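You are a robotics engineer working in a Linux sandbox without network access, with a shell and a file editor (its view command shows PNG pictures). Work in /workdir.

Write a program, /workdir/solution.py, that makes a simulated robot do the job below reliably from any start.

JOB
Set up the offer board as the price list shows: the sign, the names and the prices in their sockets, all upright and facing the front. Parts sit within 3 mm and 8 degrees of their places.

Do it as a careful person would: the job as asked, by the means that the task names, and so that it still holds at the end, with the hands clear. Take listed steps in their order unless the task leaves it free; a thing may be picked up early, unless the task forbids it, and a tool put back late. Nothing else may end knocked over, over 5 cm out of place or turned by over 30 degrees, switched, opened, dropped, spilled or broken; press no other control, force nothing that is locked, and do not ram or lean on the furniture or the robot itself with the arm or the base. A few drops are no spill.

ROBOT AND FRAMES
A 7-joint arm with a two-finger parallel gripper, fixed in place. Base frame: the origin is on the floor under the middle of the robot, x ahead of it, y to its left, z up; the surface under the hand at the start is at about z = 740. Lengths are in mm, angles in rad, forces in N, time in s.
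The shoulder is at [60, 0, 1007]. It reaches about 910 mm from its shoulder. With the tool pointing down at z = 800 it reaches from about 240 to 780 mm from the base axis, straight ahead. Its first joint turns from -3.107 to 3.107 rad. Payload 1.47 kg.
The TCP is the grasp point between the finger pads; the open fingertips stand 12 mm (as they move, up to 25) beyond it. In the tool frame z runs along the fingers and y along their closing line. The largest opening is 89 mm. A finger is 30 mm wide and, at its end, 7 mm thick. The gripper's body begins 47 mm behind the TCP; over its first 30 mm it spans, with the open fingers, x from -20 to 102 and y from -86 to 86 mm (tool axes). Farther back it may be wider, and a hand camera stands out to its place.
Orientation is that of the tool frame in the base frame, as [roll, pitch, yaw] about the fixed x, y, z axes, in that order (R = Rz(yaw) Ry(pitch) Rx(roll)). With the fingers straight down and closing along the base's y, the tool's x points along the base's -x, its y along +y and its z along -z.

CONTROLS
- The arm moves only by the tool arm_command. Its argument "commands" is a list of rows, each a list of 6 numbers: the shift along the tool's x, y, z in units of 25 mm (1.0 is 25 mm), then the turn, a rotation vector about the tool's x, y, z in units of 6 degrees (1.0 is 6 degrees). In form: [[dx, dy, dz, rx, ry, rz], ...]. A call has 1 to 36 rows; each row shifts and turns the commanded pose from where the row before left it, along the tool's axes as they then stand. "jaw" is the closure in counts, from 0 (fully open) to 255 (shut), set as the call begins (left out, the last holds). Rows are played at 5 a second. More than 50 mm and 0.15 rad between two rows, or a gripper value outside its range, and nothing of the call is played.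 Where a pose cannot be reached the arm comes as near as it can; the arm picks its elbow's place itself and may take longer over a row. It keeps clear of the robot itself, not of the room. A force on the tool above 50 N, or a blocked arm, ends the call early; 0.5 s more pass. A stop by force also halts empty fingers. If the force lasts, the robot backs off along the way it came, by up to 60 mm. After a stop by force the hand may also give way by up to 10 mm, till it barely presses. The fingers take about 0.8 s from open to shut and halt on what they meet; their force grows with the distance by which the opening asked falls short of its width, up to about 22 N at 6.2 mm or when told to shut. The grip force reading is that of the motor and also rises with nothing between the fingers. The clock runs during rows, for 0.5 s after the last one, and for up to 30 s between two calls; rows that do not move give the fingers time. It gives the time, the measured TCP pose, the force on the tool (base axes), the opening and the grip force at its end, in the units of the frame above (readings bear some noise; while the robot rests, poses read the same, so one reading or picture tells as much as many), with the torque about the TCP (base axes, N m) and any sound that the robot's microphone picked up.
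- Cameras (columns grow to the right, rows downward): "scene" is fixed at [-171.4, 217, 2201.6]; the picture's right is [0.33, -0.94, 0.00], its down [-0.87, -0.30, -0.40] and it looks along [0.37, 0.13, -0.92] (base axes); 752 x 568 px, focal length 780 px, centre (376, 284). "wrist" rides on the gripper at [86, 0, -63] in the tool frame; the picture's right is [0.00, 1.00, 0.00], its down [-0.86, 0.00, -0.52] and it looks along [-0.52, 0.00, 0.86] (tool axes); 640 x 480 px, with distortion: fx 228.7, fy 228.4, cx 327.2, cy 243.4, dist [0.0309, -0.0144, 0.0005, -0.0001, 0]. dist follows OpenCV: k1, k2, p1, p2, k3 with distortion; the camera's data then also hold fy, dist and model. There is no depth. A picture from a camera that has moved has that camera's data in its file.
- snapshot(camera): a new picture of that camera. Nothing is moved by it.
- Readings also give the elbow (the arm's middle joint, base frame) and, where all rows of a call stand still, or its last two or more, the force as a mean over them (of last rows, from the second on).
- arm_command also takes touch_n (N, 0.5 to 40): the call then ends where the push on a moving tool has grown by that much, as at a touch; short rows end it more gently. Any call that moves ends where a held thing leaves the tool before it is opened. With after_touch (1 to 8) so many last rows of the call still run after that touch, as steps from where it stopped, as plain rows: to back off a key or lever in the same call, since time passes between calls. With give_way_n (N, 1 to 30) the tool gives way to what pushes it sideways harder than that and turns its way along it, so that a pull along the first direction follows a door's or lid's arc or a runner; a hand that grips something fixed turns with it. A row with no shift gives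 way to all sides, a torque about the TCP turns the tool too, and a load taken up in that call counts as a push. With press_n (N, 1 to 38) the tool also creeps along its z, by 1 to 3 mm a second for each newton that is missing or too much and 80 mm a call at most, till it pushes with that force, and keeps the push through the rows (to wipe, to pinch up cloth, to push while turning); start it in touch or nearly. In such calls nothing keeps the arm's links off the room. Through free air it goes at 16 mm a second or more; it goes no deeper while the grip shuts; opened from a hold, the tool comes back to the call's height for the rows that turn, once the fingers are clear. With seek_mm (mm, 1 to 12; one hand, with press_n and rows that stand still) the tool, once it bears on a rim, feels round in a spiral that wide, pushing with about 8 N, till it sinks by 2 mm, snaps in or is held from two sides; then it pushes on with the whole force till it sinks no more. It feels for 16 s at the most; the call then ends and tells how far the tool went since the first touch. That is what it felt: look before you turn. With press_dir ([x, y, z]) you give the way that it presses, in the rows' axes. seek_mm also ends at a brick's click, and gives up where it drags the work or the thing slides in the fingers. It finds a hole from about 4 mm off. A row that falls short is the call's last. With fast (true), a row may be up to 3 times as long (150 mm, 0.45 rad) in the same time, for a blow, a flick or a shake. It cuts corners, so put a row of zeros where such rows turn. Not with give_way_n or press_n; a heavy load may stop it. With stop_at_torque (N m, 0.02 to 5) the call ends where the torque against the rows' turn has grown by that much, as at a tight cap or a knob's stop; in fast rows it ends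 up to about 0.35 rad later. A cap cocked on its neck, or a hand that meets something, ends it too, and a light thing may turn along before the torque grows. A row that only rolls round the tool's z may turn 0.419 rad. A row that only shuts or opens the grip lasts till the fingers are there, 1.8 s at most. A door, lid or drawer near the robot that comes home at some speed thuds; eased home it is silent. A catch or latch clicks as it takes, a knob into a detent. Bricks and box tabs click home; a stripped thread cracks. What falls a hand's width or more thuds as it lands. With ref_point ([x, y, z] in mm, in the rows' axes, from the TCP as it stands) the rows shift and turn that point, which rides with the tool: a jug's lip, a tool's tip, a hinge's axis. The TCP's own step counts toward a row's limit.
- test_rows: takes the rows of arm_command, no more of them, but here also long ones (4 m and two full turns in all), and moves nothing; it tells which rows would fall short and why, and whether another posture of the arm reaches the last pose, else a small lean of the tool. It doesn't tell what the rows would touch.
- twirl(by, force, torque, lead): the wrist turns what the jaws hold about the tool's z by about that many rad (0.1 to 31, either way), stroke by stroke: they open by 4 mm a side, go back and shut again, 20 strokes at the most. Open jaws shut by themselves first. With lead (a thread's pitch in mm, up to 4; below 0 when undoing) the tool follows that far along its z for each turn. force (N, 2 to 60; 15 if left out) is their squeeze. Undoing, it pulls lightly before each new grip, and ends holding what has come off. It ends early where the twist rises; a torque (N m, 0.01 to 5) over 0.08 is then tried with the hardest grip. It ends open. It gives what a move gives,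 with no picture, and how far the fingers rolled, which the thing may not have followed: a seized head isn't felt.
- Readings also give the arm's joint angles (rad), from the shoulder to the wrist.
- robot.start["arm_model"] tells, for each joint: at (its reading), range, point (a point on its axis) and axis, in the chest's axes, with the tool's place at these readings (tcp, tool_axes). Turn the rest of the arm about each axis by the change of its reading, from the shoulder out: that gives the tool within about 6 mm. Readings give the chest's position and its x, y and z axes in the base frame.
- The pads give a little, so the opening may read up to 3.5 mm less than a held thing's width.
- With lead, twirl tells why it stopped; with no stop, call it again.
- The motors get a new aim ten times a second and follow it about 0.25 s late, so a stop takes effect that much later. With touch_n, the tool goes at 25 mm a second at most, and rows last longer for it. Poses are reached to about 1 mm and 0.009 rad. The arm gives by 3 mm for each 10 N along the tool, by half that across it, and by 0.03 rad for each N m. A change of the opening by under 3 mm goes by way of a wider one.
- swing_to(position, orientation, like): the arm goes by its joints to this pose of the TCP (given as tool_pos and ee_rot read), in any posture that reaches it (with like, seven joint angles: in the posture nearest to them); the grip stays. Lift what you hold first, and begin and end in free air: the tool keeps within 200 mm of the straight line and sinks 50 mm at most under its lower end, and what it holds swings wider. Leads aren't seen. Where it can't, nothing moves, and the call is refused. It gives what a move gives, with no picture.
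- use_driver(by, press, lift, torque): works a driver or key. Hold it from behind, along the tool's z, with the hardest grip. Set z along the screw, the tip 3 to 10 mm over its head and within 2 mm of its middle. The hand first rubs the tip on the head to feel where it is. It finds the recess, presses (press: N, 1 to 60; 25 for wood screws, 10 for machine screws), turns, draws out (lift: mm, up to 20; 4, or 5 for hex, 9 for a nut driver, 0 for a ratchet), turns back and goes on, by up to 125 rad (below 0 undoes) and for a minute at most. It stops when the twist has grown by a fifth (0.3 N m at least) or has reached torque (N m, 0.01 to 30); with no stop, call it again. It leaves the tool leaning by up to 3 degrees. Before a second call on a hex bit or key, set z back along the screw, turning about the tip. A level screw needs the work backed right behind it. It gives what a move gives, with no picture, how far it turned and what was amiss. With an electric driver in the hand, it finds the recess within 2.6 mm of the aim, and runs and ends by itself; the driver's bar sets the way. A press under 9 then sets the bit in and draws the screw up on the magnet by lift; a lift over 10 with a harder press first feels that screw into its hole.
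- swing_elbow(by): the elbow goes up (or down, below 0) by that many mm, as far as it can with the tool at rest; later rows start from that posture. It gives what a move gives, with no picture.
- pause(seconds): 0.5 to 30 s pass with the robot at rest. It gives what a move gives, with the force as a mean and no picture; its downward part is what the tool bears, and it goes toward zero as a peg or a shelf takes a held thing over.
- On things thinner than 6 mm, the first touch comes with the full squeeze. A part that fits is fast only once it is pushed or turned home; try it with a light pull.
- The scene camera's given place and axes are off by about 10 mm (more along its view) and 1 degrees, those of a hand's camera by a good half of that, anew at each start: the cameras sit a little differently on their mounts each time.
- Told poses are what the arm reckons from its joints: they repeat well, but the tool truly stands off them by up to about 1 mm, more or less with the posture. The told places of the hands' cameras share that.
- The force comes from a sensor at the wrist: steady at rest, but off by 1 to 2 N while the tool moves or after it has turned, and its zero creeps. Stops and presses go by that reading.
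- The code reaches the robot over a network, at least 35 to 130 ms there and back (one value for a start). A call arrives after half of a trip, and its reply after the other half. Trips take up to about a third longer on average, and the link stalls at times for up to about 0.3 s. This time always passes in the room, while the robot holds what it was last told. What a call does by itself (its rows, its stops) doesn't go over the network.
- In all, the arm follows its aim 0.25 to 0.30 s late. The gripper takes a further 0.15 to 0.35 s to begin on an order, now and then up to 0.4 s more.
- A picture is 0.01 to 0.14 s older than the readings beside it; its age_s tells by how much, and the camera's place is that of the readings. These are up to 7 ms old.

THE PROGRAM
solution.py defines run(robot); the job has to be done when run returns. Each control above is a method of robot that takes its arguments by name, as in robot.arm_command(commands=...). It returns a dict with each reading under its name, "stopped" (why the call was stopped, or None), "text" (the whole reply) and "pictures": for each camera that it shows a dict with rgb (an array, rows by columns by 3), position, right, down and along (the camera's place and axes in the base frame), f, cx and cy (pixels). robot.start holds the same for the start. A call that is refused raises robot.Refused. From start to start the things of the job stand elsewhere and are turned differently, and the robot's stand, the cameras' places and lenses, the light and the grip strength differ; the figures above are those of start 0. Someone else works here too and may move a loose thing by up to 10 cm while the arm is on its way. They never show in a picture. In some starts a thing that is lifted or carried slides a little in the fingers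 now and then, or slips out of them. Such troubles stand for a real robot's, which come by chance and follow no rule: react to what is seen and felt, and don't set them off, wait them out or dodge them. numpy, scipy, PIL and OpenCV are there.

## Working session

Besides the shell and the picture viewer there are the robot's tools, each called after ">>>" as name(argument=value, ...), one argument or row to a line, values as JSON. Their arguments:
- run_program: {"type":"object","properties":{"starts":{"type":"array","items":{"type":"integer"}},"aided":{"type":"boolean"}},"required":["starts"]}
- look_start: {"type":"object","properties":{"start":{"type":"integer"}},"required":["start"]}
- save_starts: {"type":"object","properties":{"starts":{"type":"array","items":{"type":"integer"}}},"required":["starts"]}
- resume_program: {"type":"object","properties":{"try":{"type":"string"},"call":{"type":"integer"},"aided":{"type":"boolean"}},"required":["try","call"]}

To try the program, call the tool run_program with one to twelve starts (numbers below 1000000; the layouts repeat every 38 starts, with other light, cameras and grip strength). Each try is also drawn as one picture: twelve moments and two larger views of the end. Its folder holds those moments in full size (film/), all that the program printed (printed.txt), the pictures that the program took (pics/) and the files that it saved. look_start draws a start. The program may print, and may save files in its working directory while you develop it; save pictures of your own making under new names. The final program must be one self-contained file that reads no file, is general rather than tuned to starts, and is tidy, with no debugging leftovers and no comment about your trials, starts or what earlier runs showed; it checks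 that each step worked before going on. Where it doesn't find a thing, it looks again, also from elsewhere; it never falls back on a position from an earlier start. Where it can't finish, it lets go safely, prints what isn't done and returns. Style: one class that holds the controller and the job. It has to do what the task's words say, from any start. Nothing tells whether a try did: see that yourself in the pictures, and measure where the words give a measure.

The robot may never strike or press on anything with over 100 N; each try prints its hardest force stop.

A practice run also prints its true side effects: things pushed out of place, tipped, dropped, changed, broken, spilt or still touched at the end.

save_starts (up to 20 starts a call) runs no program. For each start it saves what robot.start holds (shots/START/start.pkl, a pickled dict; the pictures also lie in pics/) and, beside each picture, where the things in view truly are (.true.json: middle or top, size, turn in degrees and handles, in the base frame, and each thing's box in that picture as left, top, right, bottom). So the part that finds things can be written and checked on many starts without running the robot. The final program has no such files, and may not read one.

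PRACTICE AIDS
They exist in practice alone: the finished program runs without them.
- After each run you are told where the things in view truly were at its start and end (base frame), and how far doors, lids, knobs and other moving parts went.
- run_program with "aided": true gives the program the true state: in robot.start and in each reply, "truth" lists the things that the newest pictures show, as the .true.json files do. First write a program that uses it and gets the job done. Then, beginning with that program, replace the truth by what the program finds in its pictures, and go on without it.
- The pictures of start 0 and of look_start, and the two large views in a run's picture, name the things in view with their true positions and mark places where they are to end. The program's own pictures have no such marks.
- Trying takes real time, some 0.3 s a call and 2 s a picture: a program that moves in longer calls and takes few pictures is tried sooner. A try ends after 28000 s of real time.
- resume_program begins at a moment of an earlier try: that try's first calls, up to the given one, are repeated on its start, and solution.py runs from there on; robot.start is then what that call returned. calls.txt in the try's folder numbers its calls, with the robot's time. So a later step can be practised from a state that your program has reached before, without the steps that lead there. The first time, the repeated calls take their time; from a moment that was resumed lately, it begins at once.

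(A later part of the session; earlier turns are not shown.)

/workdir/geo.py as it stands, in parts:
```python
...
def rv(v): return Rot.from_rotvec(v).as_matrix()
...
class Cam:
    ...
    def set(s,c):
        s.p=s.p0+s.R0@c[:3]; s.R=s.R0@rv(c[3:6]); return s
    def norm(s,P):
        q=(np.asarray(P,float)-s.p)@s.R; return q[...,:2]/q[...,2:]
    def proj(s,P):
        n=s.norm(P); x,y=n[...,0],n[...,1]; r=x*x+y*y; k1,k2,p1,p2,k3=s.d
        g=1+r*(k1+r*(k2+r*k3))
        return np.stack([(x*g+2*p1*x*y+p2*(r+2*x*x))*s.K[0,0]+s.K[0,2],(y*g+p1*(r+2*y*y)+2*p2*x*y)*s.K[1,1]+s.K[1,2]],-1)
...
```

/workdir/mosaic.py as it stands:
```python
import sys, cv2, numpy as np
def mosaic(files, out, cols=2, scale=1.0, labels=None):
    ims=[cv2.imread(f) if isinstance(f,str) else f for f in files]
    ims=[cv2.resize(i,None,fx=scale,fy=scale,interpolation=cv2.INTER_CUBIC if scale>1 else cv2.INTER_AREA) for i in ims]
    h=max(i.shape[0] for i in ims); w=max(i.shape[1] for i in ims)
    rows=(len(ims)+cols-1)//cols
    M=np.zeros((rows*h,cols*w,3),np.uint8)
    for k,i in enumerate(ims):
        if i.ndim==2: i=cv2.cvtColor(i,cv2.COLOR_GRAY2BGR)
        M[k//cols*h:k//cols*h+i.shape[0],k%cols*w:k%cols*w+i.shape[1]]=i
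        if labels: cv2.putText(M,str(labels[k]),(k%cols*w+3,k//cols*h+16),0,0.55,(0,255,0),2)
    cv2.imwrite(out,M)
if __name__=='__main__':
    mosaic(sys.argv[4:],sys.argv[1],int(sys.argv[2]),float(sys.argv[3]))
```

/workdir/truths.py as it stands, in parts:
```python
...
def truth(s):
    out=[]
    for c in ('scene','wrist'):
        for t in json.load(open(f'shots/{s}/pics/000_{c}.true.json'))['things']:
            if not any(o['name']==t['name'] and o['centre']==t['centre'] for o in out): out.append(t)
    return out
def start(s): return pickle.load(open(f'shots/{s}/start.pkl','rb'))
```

View /workdir/tmp/a.png

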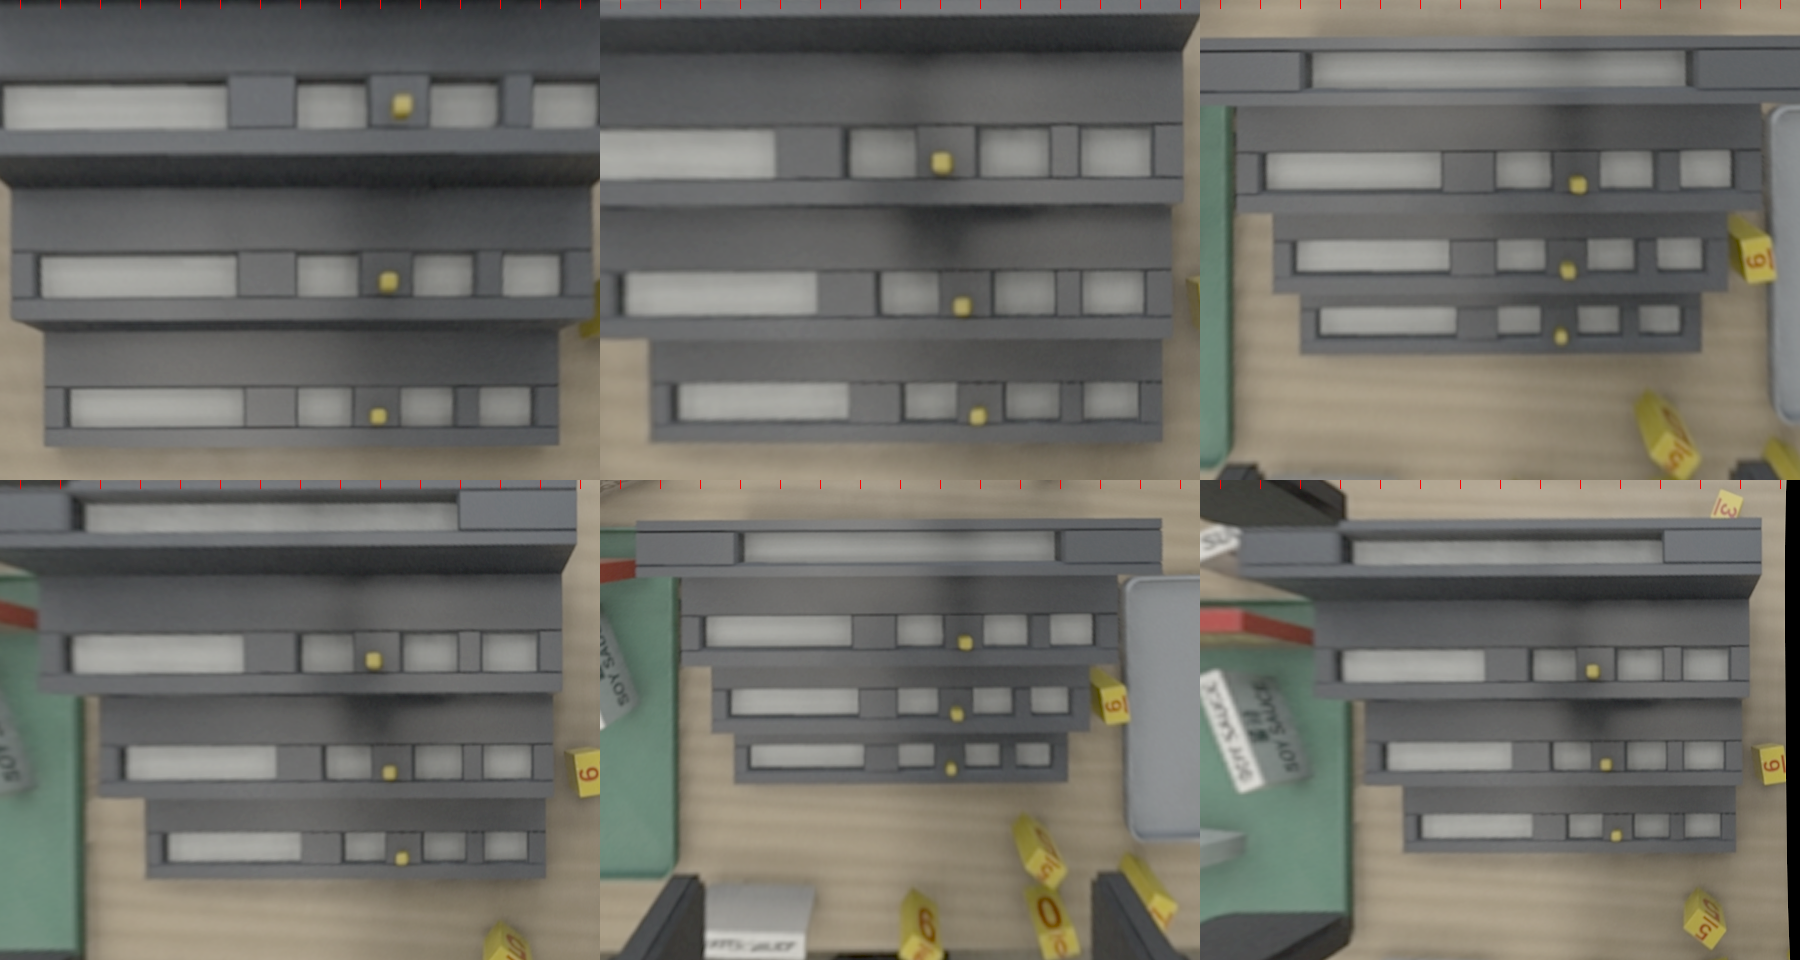

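```bash
cd /workdir; cat > t2.py <<'E'
from geo import *
from mosaic import mosaic
from scipy.ndimage import map_coordinates
import sys
L=pickle.load(open('runs/004_start0/log.pkl','rb'))
cams=[Cam(s['pictures']['wrist']) for t,r,s in L[:15]]
gam=float(sys.argv[1])
for c in cams: c.g=((c.rgb/255.)**gam).mean(2)
names='bx by bz byaw h0 dh y0 dy xn x1 x2 x3 cl ch dep ys deps cls hw'.split()
p0=dict(bx=414,by=400,bz=740,byaw=-45,h0=16,dh=32,y0=-82,dy=58,xn=-72,x1=13,x2=64,x3=103,cl=.7,ch=1.5,dep=6,ys=87,deps=10,cls=.7,hw=130)
def model(p,cp):
    E=[] # A,B,out(bright->dark dir), kind
    socks=[]
    for k in range(3):
        for x,w in ((p['xn'],44),(p['x1'],13),(p['x2'],13),(p['x3'],13)):
            socks.append((x,p['y0']+k*p['dy'],p['h0']+k*p['dh'],w+p['cl'],9+p['cl'],p['dep']))
    socks.append((0,p['ys'],116,80+p['cls'],7+p['cls'],p['deps']))
    P=[];T=[];O=[];K=[]
    for si,(x,y,z,a,b,d) in enumerate(socks):
        for n,t,u,v,nn in (((1,0),(0,1),a,b,4),((-1,0),(0,1),a,b,4),((0,1),(1,0),b,a,8),((0,-1),(1,0),b,a,8)):
            n=np.array([*n,0.]);t=np.array([*t,0.])
            for s in np.linspace(-.6,.6,nn):
                for kind,zz in ((0,z-d),(1,z-p['ch'])):
                    P.append(np.array([x,y,zz])+n*u+t*v*s);T.append(t);O.append(n);K.append((kind,si))
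    w=p['hw']
    hs=[p['h0'],p['h0']+p['dh'],p['h0']+2*p['dh'],116]; ys=[-101,-43,15,73,101]
    for k in range(4):
        for sg in (-1,1):
            for s in np.linspace(.15,.85,8):
                P.append([sg*w,ys[k]+s*(ys[k+1]-ys[k]),hs[k]]);T.append([0,1,0]);O.append([sg,0,0]);K.append((2,k))
    for s in np.linspace(-120,120,25):
        P.append([s,101,116]);T.append([1,0,0]);O.append([0,1,0]);K.append((2,3))
        P.append([s,-101,hs[0]]);T.append([1,0,0]);O.append([0,-1,0]);K.append((2,0))
        P.append([s,-101,0]);T.append([1,0,0]);O.append([0,-1,0]);K.append((3,0))
    return np.array(P,float),np.array(T,float),np.array(O,float),np.array(K),socks,hs,ys
def visible(P,O,K,socks,hs,ys,e):
    d=e-P; face=np.sum(d*O,1)
    v=np.where(K[:,0]==0,face<-5,np.where(K[:,0]==1,face>5,np.where(K[:,0]==2,face<-5,face>15)))
    for k in range(1,4):
        for s in np.linspace(.02,.6,60):
            Q=P+d*s; v&=~((abs(Q[:,0])<132)&(Q[:,1]>ys[k]-2)&(Q[:,1]<101)&(Q[:,2]<hs[k]+2)&(P[:,2]<hs[k]-15))
    for i in np.where(v&(K[:,0]<2))[0]:
        x,y,z,a,b,dd=socks[K[i,1]]
        Q=P[i]+d[i]*((z if K[i,0]==0 else z-dd)-P[i,2])/d[i,2]
        if K[i,0]==0: v[i]=abs(Q[0]-x)<a and abs(Q[1]-y)<b
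        else: v[i]=abs(Q[0]-x)<a and abs(Q[1]-y)<b
    return v
x=np.r_[np.load('tmp/corr0.npy'),[p0[n] for n in names],np.zeros(6*15),0]
def world(x):
    p=dict(zip(names,x[6:])); B=rv([0,0,np.radians(p['byaw'])]); return p,B,np.array([p['bx'],p['by'],p['bz']])
N=6+len(names)
for it,rng in enumerate((4,3,2,1.5,1.5)):
    p,B,b0=world(x); P,T,O,K,socks,hs,ys=model(p,None); obs=[]
    for ci,c in enumerate(cams):
        c.set(x[:6]+x[N+6*ci:N+6*ci+6]); W=P@B.T+b0
        v=visible(P,O,K,socks,hs,ys,(c.p-b0)@B)&((W-c.p)@c.R[:,2]>30)&(np.linalg.norm(W-c.p,axis=1)<330)
        u=c.proj(W); t=c.proj(W+T@B.T*.1)-u; n=np.c_[-t[:,1],t[:,0]]; n/=np.linalg.norm(n,axis=1)[:,None]
        n*=np.sign(np.sum(n*(c.proj(W+O@B.T*.1)-u),1))[:,None]
        v&=(u[:,0]>8)&(u[:,0]<632)&(u[:,1]>8)&(u[:,1]<288)&(np.linalg.norm(c.norm(W),axis=1)<1.8)
        idx=np.where(v)[0]
        if not len(idx): continue
        s=np.arange(-rng,rng+.01,.1)
        f=lambda o:map_coordinates(c.g,[u[idx,1,None]+n[idx,1,None]*(s+o),u[idx,0,None]+n[idx,0,None]*(s+o)],order=3)
        pol=np.where(K[idx,0]<2,-1,1)
        G=(f(.7)-f(-.7))*pol[:,None]; j=G.argmax(1); ok=(j>0)&(j<len(s)-1)&(G.max(1)>.2*f(0).mean(1))
        idx=idx[ok]; obs.append((ci,idx,u[idx]+n[idx]*s[j[ok],None],n[idx],pol[ok]))
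    def res(x):
        p,B,b0=world(x); P=model(p,None)[0] if tuple(x[10:N]) not in cache else cache[tuple(x[10:N])]; cache[tuple(x[10:N])]=P; W=P@B.T+b0
        r=[np.sum((cams[ci].set(x[:6]+x[N+6*ci:N+6*ci+6]).proj(W[idx])-q)*n,1)+pol*x[-1] for ci,idx,q,n,pol in obs]
        return np.r_[np.concatenate(r),(x[N:-1].reshape(-1,6)/[.3,.3,.3,.001,.001,.001]).ravel()*.25,(x[N-1]-130)*30]
    cache={}
    o=least_squares(res,x,loss='soft_l1',f_scale=.3,x_scale='jac'); x=o.x
    print(len(o.fun),np.median(abs(o.fun)).round(3),x[:6].round(4),{n:round(float(v),2) for n,v in zip(names,x[6:])},'bias',x[-1].round(2))
print(x[N:-1].reshape(-1,6)[:7].round(4))
np.save('tmp/corr1.npy',x[:6])
E
python3 t2.py 2.2 | tail -9;python3 t2.py 1 | tail -8|head -1
```

```text
2313 0.062 [ 1.54270e+00 -1.30930e+00 -1.15508e+01  2.30000e-03 -3.40000e-03
 -6.00000e-03] {'bx': 413.45, 'by': 399.33, 'bz': 741.45, 'byaw': -45.04, 'h0': 15.3, 'dh': 32.23, 'y0': -81.14, 'dy': 58.11, 'xn': -74.19, 'x1': 11.97, 'x2': 64.06, 'x3': 104.17, 'cl': 0.61, 'ch': 1.68, 'dep': 6.91, 'ys': 87.12, 'deps': 9.99, 'cls': 0.7, 'hw': 130.01} bias 0.14
[[ 7.486e-01  7.620e-02  3.330e-02 -1.500e-03 -7.000e-04 -1.000e-03]
 [-4.700e-03  1.848e-01  2.672e-01  8.000e-04  8.000e-04  1.300e-03]
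 [ 3.790e-02 -2.103e-01 -1.582e-01  1.800e-03 -1.000e-04  1.200e-03]
 [ 3.200e-02 -8.410e-02 -1.517e-01 -1.300e-03 -2.100e-03 -8.000e-04]
 [-3.077e-01  3.943e-01  5.460e-02  2.000e-04  3.100e-03  1.100e-03]
 [-4.030e-02  2.109e-01 -9.000e-03 -8.000e-04 -1.100e-03 -2.500e-03]
 [-5.330e-02  1.073e-01  2.189e-01 -9.000e-04  2.000e-04 -6.000e-04]]
 -5.50000e-03] {'bx': 413.49, 'by': 399.35, 'bz': 741.25, 'byaw': -45.07, 'h0': 15.32, 'dh': 32.23, 'y0': -81.13, 'dy': 58.1, 'xn': -74.22, 'x1': 11.97, 'x2': 64.09, 'x3': 104.19, 'cl': 0.59, 'ch': 1.78, 'dep': 6.8, 'ys': 87.07, 'deps': 9.77, 'cls': 0.59, 'hw': 130.0} bias -0.11
```

```bash
cd /workdir; cat > kin.py <<'E'
import numpy as np
from scipy.spatial.transform import Rotation as Rot
def R_of(yaw, tilt=0):
    return Rot.from_euler('z',yaw,degrees=True).as_matrix()@np.diag([1.,-1,-1])@Rot.from_euler('y',tilt,degrees=True).as_matrix()
class Arm:
    def __init__(s,st):
        m=st['arm_model']; s.at=np.array(m['at']); s.lim=np.array(m['range'])
        s.pt=np.array(m['point'])+st['chest position']; s.ax=np.array(m['axis']); s.ax/=np.linalg.norm(s.ax,axis=1)[:,None]
        s.tcp=np.array(m['tcp'])+st['chest position']; s.R=Rot.from_matrix(np.array(m['tool_axes']).T).as_matrix()
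    def fk(s,q):
        q=np.atleast_2d(q); n=len(q); R=np.tile(np.eye(3),(n,1,1)); t=np.zeros((n,3)); P=[];A=[]
        for j in range(7):
            p=R@s.pt[j]+t; a=R@s.ax[j]; P.append(p);A.append(a)
            R=Rot.from_rotvec(a*(q[:,j]-s.at[j])[:,None]).as_matrix()@R; t=p-R@s.pt[j]
        return R@s.tcp+t,R@s.R,np.stack(P,1),np.stack(A,1)
    def ik(s,p,R,q=None):
        p=np.atleast_2d(p); R=R.reshape(-1,3,3)
        if q is None:
            w=p-R[:,:,2]*200-s.pt[0]; az=np.arctan2(w[:,1],w[:,0]); yaw=np.arctan2(R[:,1,1],R[:,0,1])+np.pi/2
            q=np.tile([0,.3,0,1.7,0,1.1,0],(len(p),1)); q[:,0]=az; q[:,6]=(az-yaw+np.pi)%(2*np.pi)-np.pi
        q=np.array(q,float).reshape(-1,7); free=[0,1,3,4,5,6]
        for i in range(25):
            t,Q,P,A=s.fk(q)
            e=np.c_[(p-t)/300,Rot.from_matrix(R@Q.transpose(0,2,1)).as_rotvec()]
            J=np.concatenate([np.cross(A,t[:,None]-P)/300,A],2)[:,free]
            d=np.linalg.solve(J@J.transpose(0,2,1)+1e-3*np.eye(6),J@e[...,None])[...,0]
            q[:,free]+=d/np.maximum(1,abs(d).max(1)/.4)[:,None]
        return q,np.linalg.norm(e,axis=1)*300
E
python3 -c "
from kin import *; from truths import *; import pickle
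np.set_printoptions(precision=2,suppress=True,linewidth=200)
A=Arm(start(0)); L=pickle.load(open('runs/004_start0/log.pkl','rb'))
for t,r,s in L[:15:3]:
    p,R,_,_=A.fk(r['joint angles']); print(p[0]-r['tool_pos'], Rot.from_matrix(R[0]@Rot.from_euler('xyz',r['ee_rot']).as_matrix().T).as_rotvec()*1000)
p,R,P,X=A.fk(np.zeros(7)); print(p,R,P,X)
for yaw,tilt in ((0,0),(0,20),(0,40),(0,60),(45,40),(90,0),(90,30),(90,60),(170,-25),(170,0),(170,30),(170,60)):
    r=np.arange(100,1000,10.); q,e=A.ik(np.c_[r+60,0*r,0*r+775],np.tile(R_of(yaw,tilt),(len(r),1,1)))
    ok=(e<.5)&(q>A.lim[:,0]).all(1)&(q<A.lim[:,1]).all(1); print(yaw,tilt,r[ok].min(),r[ok].max(),q[ok][0],q[ok][-1])
for s in (25,7,34,5,14): print(s,{k:v for k,v in start(s)['pictures']['scene'].items() if k!='rgb'})
far=sorted((round(np.hypot(t['centre'][0]-60,t['centre'][1])),s,t['name'][:12],t['centre']) for s in range(38) for t in truth(s) if 'tray' not in t['name'])
print(far[:5],far[-12:]); print(sum(f[0]>700 for f in far))
az=[np.degrees(np.arctan2(t['centre'][1],t['centre'][0]-60)) for s in range(38) for t in truth(s)]; print(min(az),max(az))
"

```

```text
[ 0.58 -0.67 -0.32] [ 0.8   1.89 -1.73]
[-0.01  0.02 -0.15] [0.46 0.42 0.22]
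[-0.15 -0.47 -0.11] [ 0.45  1.56 -0.34]
[ 0.09  0.23 -0.24] [ 0.73  0.28 -0.72]
[-0.09  0.1   0.  ] [-0.64 -0.47  1.79]
[[ -41.09   -0.09 1889.25]] [[[-1. -0. -0.]
  [ 0. -1. -0.]
  [-0. -0.  1.]]] [[[  60.     -0.1  1007.  ]
  [  60.     -0.1  1007.  ]
  [  60.03   -0.09 1299.97]
  [ 112.5    -0.05 1299.98]
  [  34.96   -0.08 1642.44]
  [  34.96   -0.08 1642.44]
  [ -41.07   -0.11 1739.45]]] [[[ 0.  0.  1.]
  [-0.  1.  0.]
  [-0.  0.  1.]
  [-0.  1. -0.]
  [ 0. -0.  1.]
  [ 0.  1.  0.]
  [-0. -0.  1.]]]
0 0 210.0 720.0 [ 0.   -0.5   0.    3.16  0.    0.48  0.  ] [0.   1.24 0.   0.64 0.   1.26 0.  ]
0 20 290.0 800.0 [ 0.   -0.18  0.    3.15  0.   -0.17 -0.  ] [0.   1.31 0.   0.63 0.   0.85 0.  ]
0 40 320.0 850.0 [ 0.    0.36  0.    3.15  0.   -1.06  0.  ] [ 0.    1.36  0.    0.74 -0.    0.35  0.  ]
0 60 380.0 870.0 [ 0.    0.85  0.    2.88  0.   -1.64  0.  ] [ 0.    1.52  0.    0.68  0.   -0.1  -0.  ]
45 40 240.0 810.0 [-0.35 -0.34  0.    3.13  1.56  0.62 -2.58] [-0.11  1.32  0.    0.69  0.76  0.81 -1.34]
90 0 210.0 720.0 [ 0.   -0.49  0.    3.16  0.    0.48 -1.57] [ 0.    1.24  0.    0.64  0.    1.26 -1.57]
90 30 160.0 710.0 [-0.51 -0.47  0.    3.14  0.62  0.85 -2.59] [-0.16  1.3   0.    0.59  0.53  1.37 -1.87]
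90 60 130.0 680.0 [-0.96  0.12  0.    2.87  0.57  1.17 -3.05] [-0.31  1.46  0.    0.49  0.97  1.63 -2.06]
170 -25 330.0 810.0 [-0.16  0.01  0.    2.7  -2.33  0.01 -0.8 ] [ 0.02  1.27  0.    0.74 -0.12  0.71 -2.87]
170 0 210.0 720.0 [ 0.   -0.49  0.    3.16  0.    0.48 -2.97] [ 0.    1.24  0.    0.64  0.    1.26 -2.97]
170 30 370.0 590.0 [-0.04  0.4   0.    2.11  0.07  1.15 -3.05] [-0.03  1.27  0.    0.58  0.07  1.81 -3.  ]
170 60 410.0 470.0 [-0.06  0.98  0.    1.3   0.1   1.91 -3.05] [-0.06  1.33  0.    0.63  0.12  2.21 -3.01]
25 {'position': array([-575.9,  739.7, 1262.4]), 'right': array([-0.33, -0.94,  0.  ]), 'down': array([-0.35,  0.12, -0.93]), 'along': array([ 0.88, -0.31, -0.37]), 'f': 653.8, 'cx': 376.0, 'cy': 284.0, 'age_s': 0.017}
7 {'position': array([ 345.1, -421.6, 1477.9]), 'right': array([ 0.98, -0.2 ,  0.  ]), 'down': array([-0.12, -0.58, -0.8 ]), 'along': array([ 0.16,  0.79, -0.59]), 'f': 780.3, 'cx': 376.0, 'cy': 284.0, 'age_s': 0.093}
34 {'position': array([ 220.5, -567.6, 1602.7]), 'right': array([ 0.94, -0.33,  0.  ]), 'down': array([-0.22, -0.62, -0.75]), 'along': array([ 0.25,  0.71, -0.66]), 'f': 780.3, 'cx': 376.0, 'cy': 284.0, 'age_s': 0.102}
5 {'position': array([-499. ,  407.9, 1651.8]), 'right': array([ 0.18, -0.98,  0.  ]), 'down': array([-0.69, -0.13, -0.71]), 'along': array([ 0.7 ,  0.13, -0.71]), 'f': 661.0, 'cx': 376.0, 'cy': 284.0, 'age_s': 0.049}
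14 {'position': array([-746.2,  581.4, 1876.4]), 'right': array([-0.11, -0.99,  0.  ]), 'down': array([-0.69,  0.08, -0.72]), 'along': array([ 0.71, -0.08, -0.7 ]), 'f': 780.3, 'cx': 376.0, 'cy': 284.0, 'age_s': 0.102}
[(213, 20, 'number zero ', [261.0, -71.0, 758.0]), (229, 31, 'number zero ', [256.0, -118.0, 758.0]), (244, 6, 'number zero ', [302.0, 29.0, 758.0]), (245, 15, 'number five ', [288.0, -89.0, 758.0]), (247, 6, 'number seven', [304.0, -40.0, 758.0])] [(787, 28, 'number zero ', [846.0, 32.0, 758.0]), (788, 1, 'sugar name b', [507.0, 649.0, 758.0]), (789, 36, 'soy sauce na', [138.0, 785.0, 758.0]), (790, 27, 'number three', [721.0, 432.0, 758.0]), (791, 12, 'sugar name b', [470.0, 676.0, 758.0]), (798, 1, 'number eight', [653.0, 534.0, 758.0]), (798, 18, 'offer sign', [193.0, 787.0, 772.0]), (804, 26, 'number eight', [687.0, 503.0, 758.0]), (811, 2, 'sugar name b', [322.0, 768.0, 758.0]), (820, 37, 'soy sauce na', [355.0, 765.0, 758.0]), (824, 19, 'sugar name b', [293.0, 790.0, 758.0]), (849, 21, 'number three', [539.0, 701.0, 758.0])]
78
-66.37592350725488 98.3474698120306
```

```bash
cd /workdir; cat > t3.py <<'E'
from kin import *; from truths import *
A=Arm(start(0))
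for s in range(38):
  for t in truth(s):
    if any(k in t['name'] for k in ('tray','board','vinegar','two','one')): continue
    c=np.array(t['centre']); r=np.hypot(c[0]-60,c[1])
    if r<705: continue
    out=[]
    for off in ((0,) if t['size'][0]>30 else (0,90)):
        C=[(t['yaw']+off+f,ti) for ti in range(0,76,5) for f in (0,180)]
        R=np.array([R_of(*k) for k in C]); p=c+[0,0,t['size'][2]/2-10]-R[:,:,2]*14
        q,e=A.ik(p,R); ok=(e<.5)&(q>A.lim[:,0]).all(1)&(q<A.lim[:,1]).all(1)&(q[:,3]>.55)
        out.append(min([C[i][1] for i in np.where(ok)[0]],default=None))
    phi=(t['yaw']-np.degrees(np.arctan2(c[1],c[0]-60))+90)%180-90
    if None in out and (len(out)==1 or out==[None,None]) or min(o for o in out if o is not None)>=25 or t['tilt']: print(s,t['name'],round(r),'phi',round(phi),out,t['tilt'])
E
python3 t3.py
```

```text
1 number eight block 798 phi -54 [40, 25] 0
1 sugar name block 788 phi -52 [30] 0
2 sugar name block 811 phi 33 [30] 0
12 sugar name block 791 phi -40 [25] 0
18 offer sign 798 phi 55 [40] 0
18 soy sauce name block 749 phi 71 [25] 0
19 oyster sauce name block 741 phi -42 [10] 90
19 sugar name block 824 phi 74 [None] 0
21 offer sign 787 phi 49 [25] 0
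21 number three block 849 phi 79 [None, 35] 0
26 number eight block 804 phi -65 [None, 25] 0
33 oyster sauce name block 771 phi 68 [None] 0
36 soy sauce name block 789 phi 47 [25] 0
37 soy sauce name block 820 phi 49 [50] 0
```

```bash
cd /workdir; (cat kin.py; cat <<'E'
import pickle, time
def run(robot):
    log=[]; A=Arm(robot.start)
    T=list(robot.start['truth']); sc=robot.start['pictures']['scene']
    def look(p,R,tag,cam='wrist',jaw=None):
        q,e=A.ik(np.array(p,float),R)
        if e[0]>1: print('no ik',tag); return
        try:
            r=robot.swing_to(position=[float(v) for v in p],orientation=Rot.from_matrix(R).as_euler('xyz').tolist(),like=np.clip(q[0],A.lim[:,0],A.lim[:,1]).tolist())
        except robot.Refused as e:
            print('refused',tag,e); return
        if jaw is not None: r=robot.arm_command(commands=[[0]*6],jaw=jaw)
        s=robot.snapshot(camera=cam)
        print(tag,r['tool_pos'],np.round(np.array(r['joint angles'])-q[0],2),r['time'],r['grip_width'],r['stopped'])
        log.append((tag,r,s)); return s
    def pol(r,az,z): return np.array([60+r*np.cos(np.radians(az)),r*np.sin(np.radians(az)),z])
    t0=time.time()
    for az in (-20,25,70): look(pol(430,az,1120),R_of(az,22),'survey')
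    b=[t for t in T if t['name']=='offer board'][0]; c=np.array(b['centre']); az=np.degrees(np.arctan2(c[1],c[0]-60))
    for dy,ti,z,back in ((0,25,980,0),(80,-5,950,20),(-80,15,960,0),(150,0,990,20)):
        R=R_of(az+dy,ti); look(np.r_[c[:2],z]-np.r_[R[:2,0],0]*(30+back),R,'board')
    P=[t for t in T if 'block' in t['name'] or 'sign' in t['name']]
    P.sort(key=lambda t:np.arctan2(t['centre'][1],t['centre'][0]-60))
    done=[]
    for t in P:
        c=np.array(t['centre'])
        if any(np.linalg.norm(c-d)<130 for d in done): continue
        done.append(c); az=np.degrees(np.arctan2(c[1],c[0]-60)); r=np.hypot(c[0]-60,c[1])
        ti=np.interp(r,[300,600,800],[0,15,35])
        look(pol(np.clip(r-np.interp(r,[300,800],[0,130]),270,620),az,930 if r>600 else 905),R_of(az,ti),'mid')
    if sc['position'][2]<1300:
        p=sc['position']+sc['along']*560; p[2]=1010
        az=np.degrees(np.arctan2(sc['along'][1],sc['along'][0]))
        for d,j in ((0,0),(0,200),(90,None),(180,None),(180,150),(180,100),(180,50)): look(p,R_of(az+d,0),'hand','scene',j)
    print(time.time()-t0)
    pickle.dump(log,open('log.pkl','wb'))
E
) > solution.py
```

```text
(no output)
```

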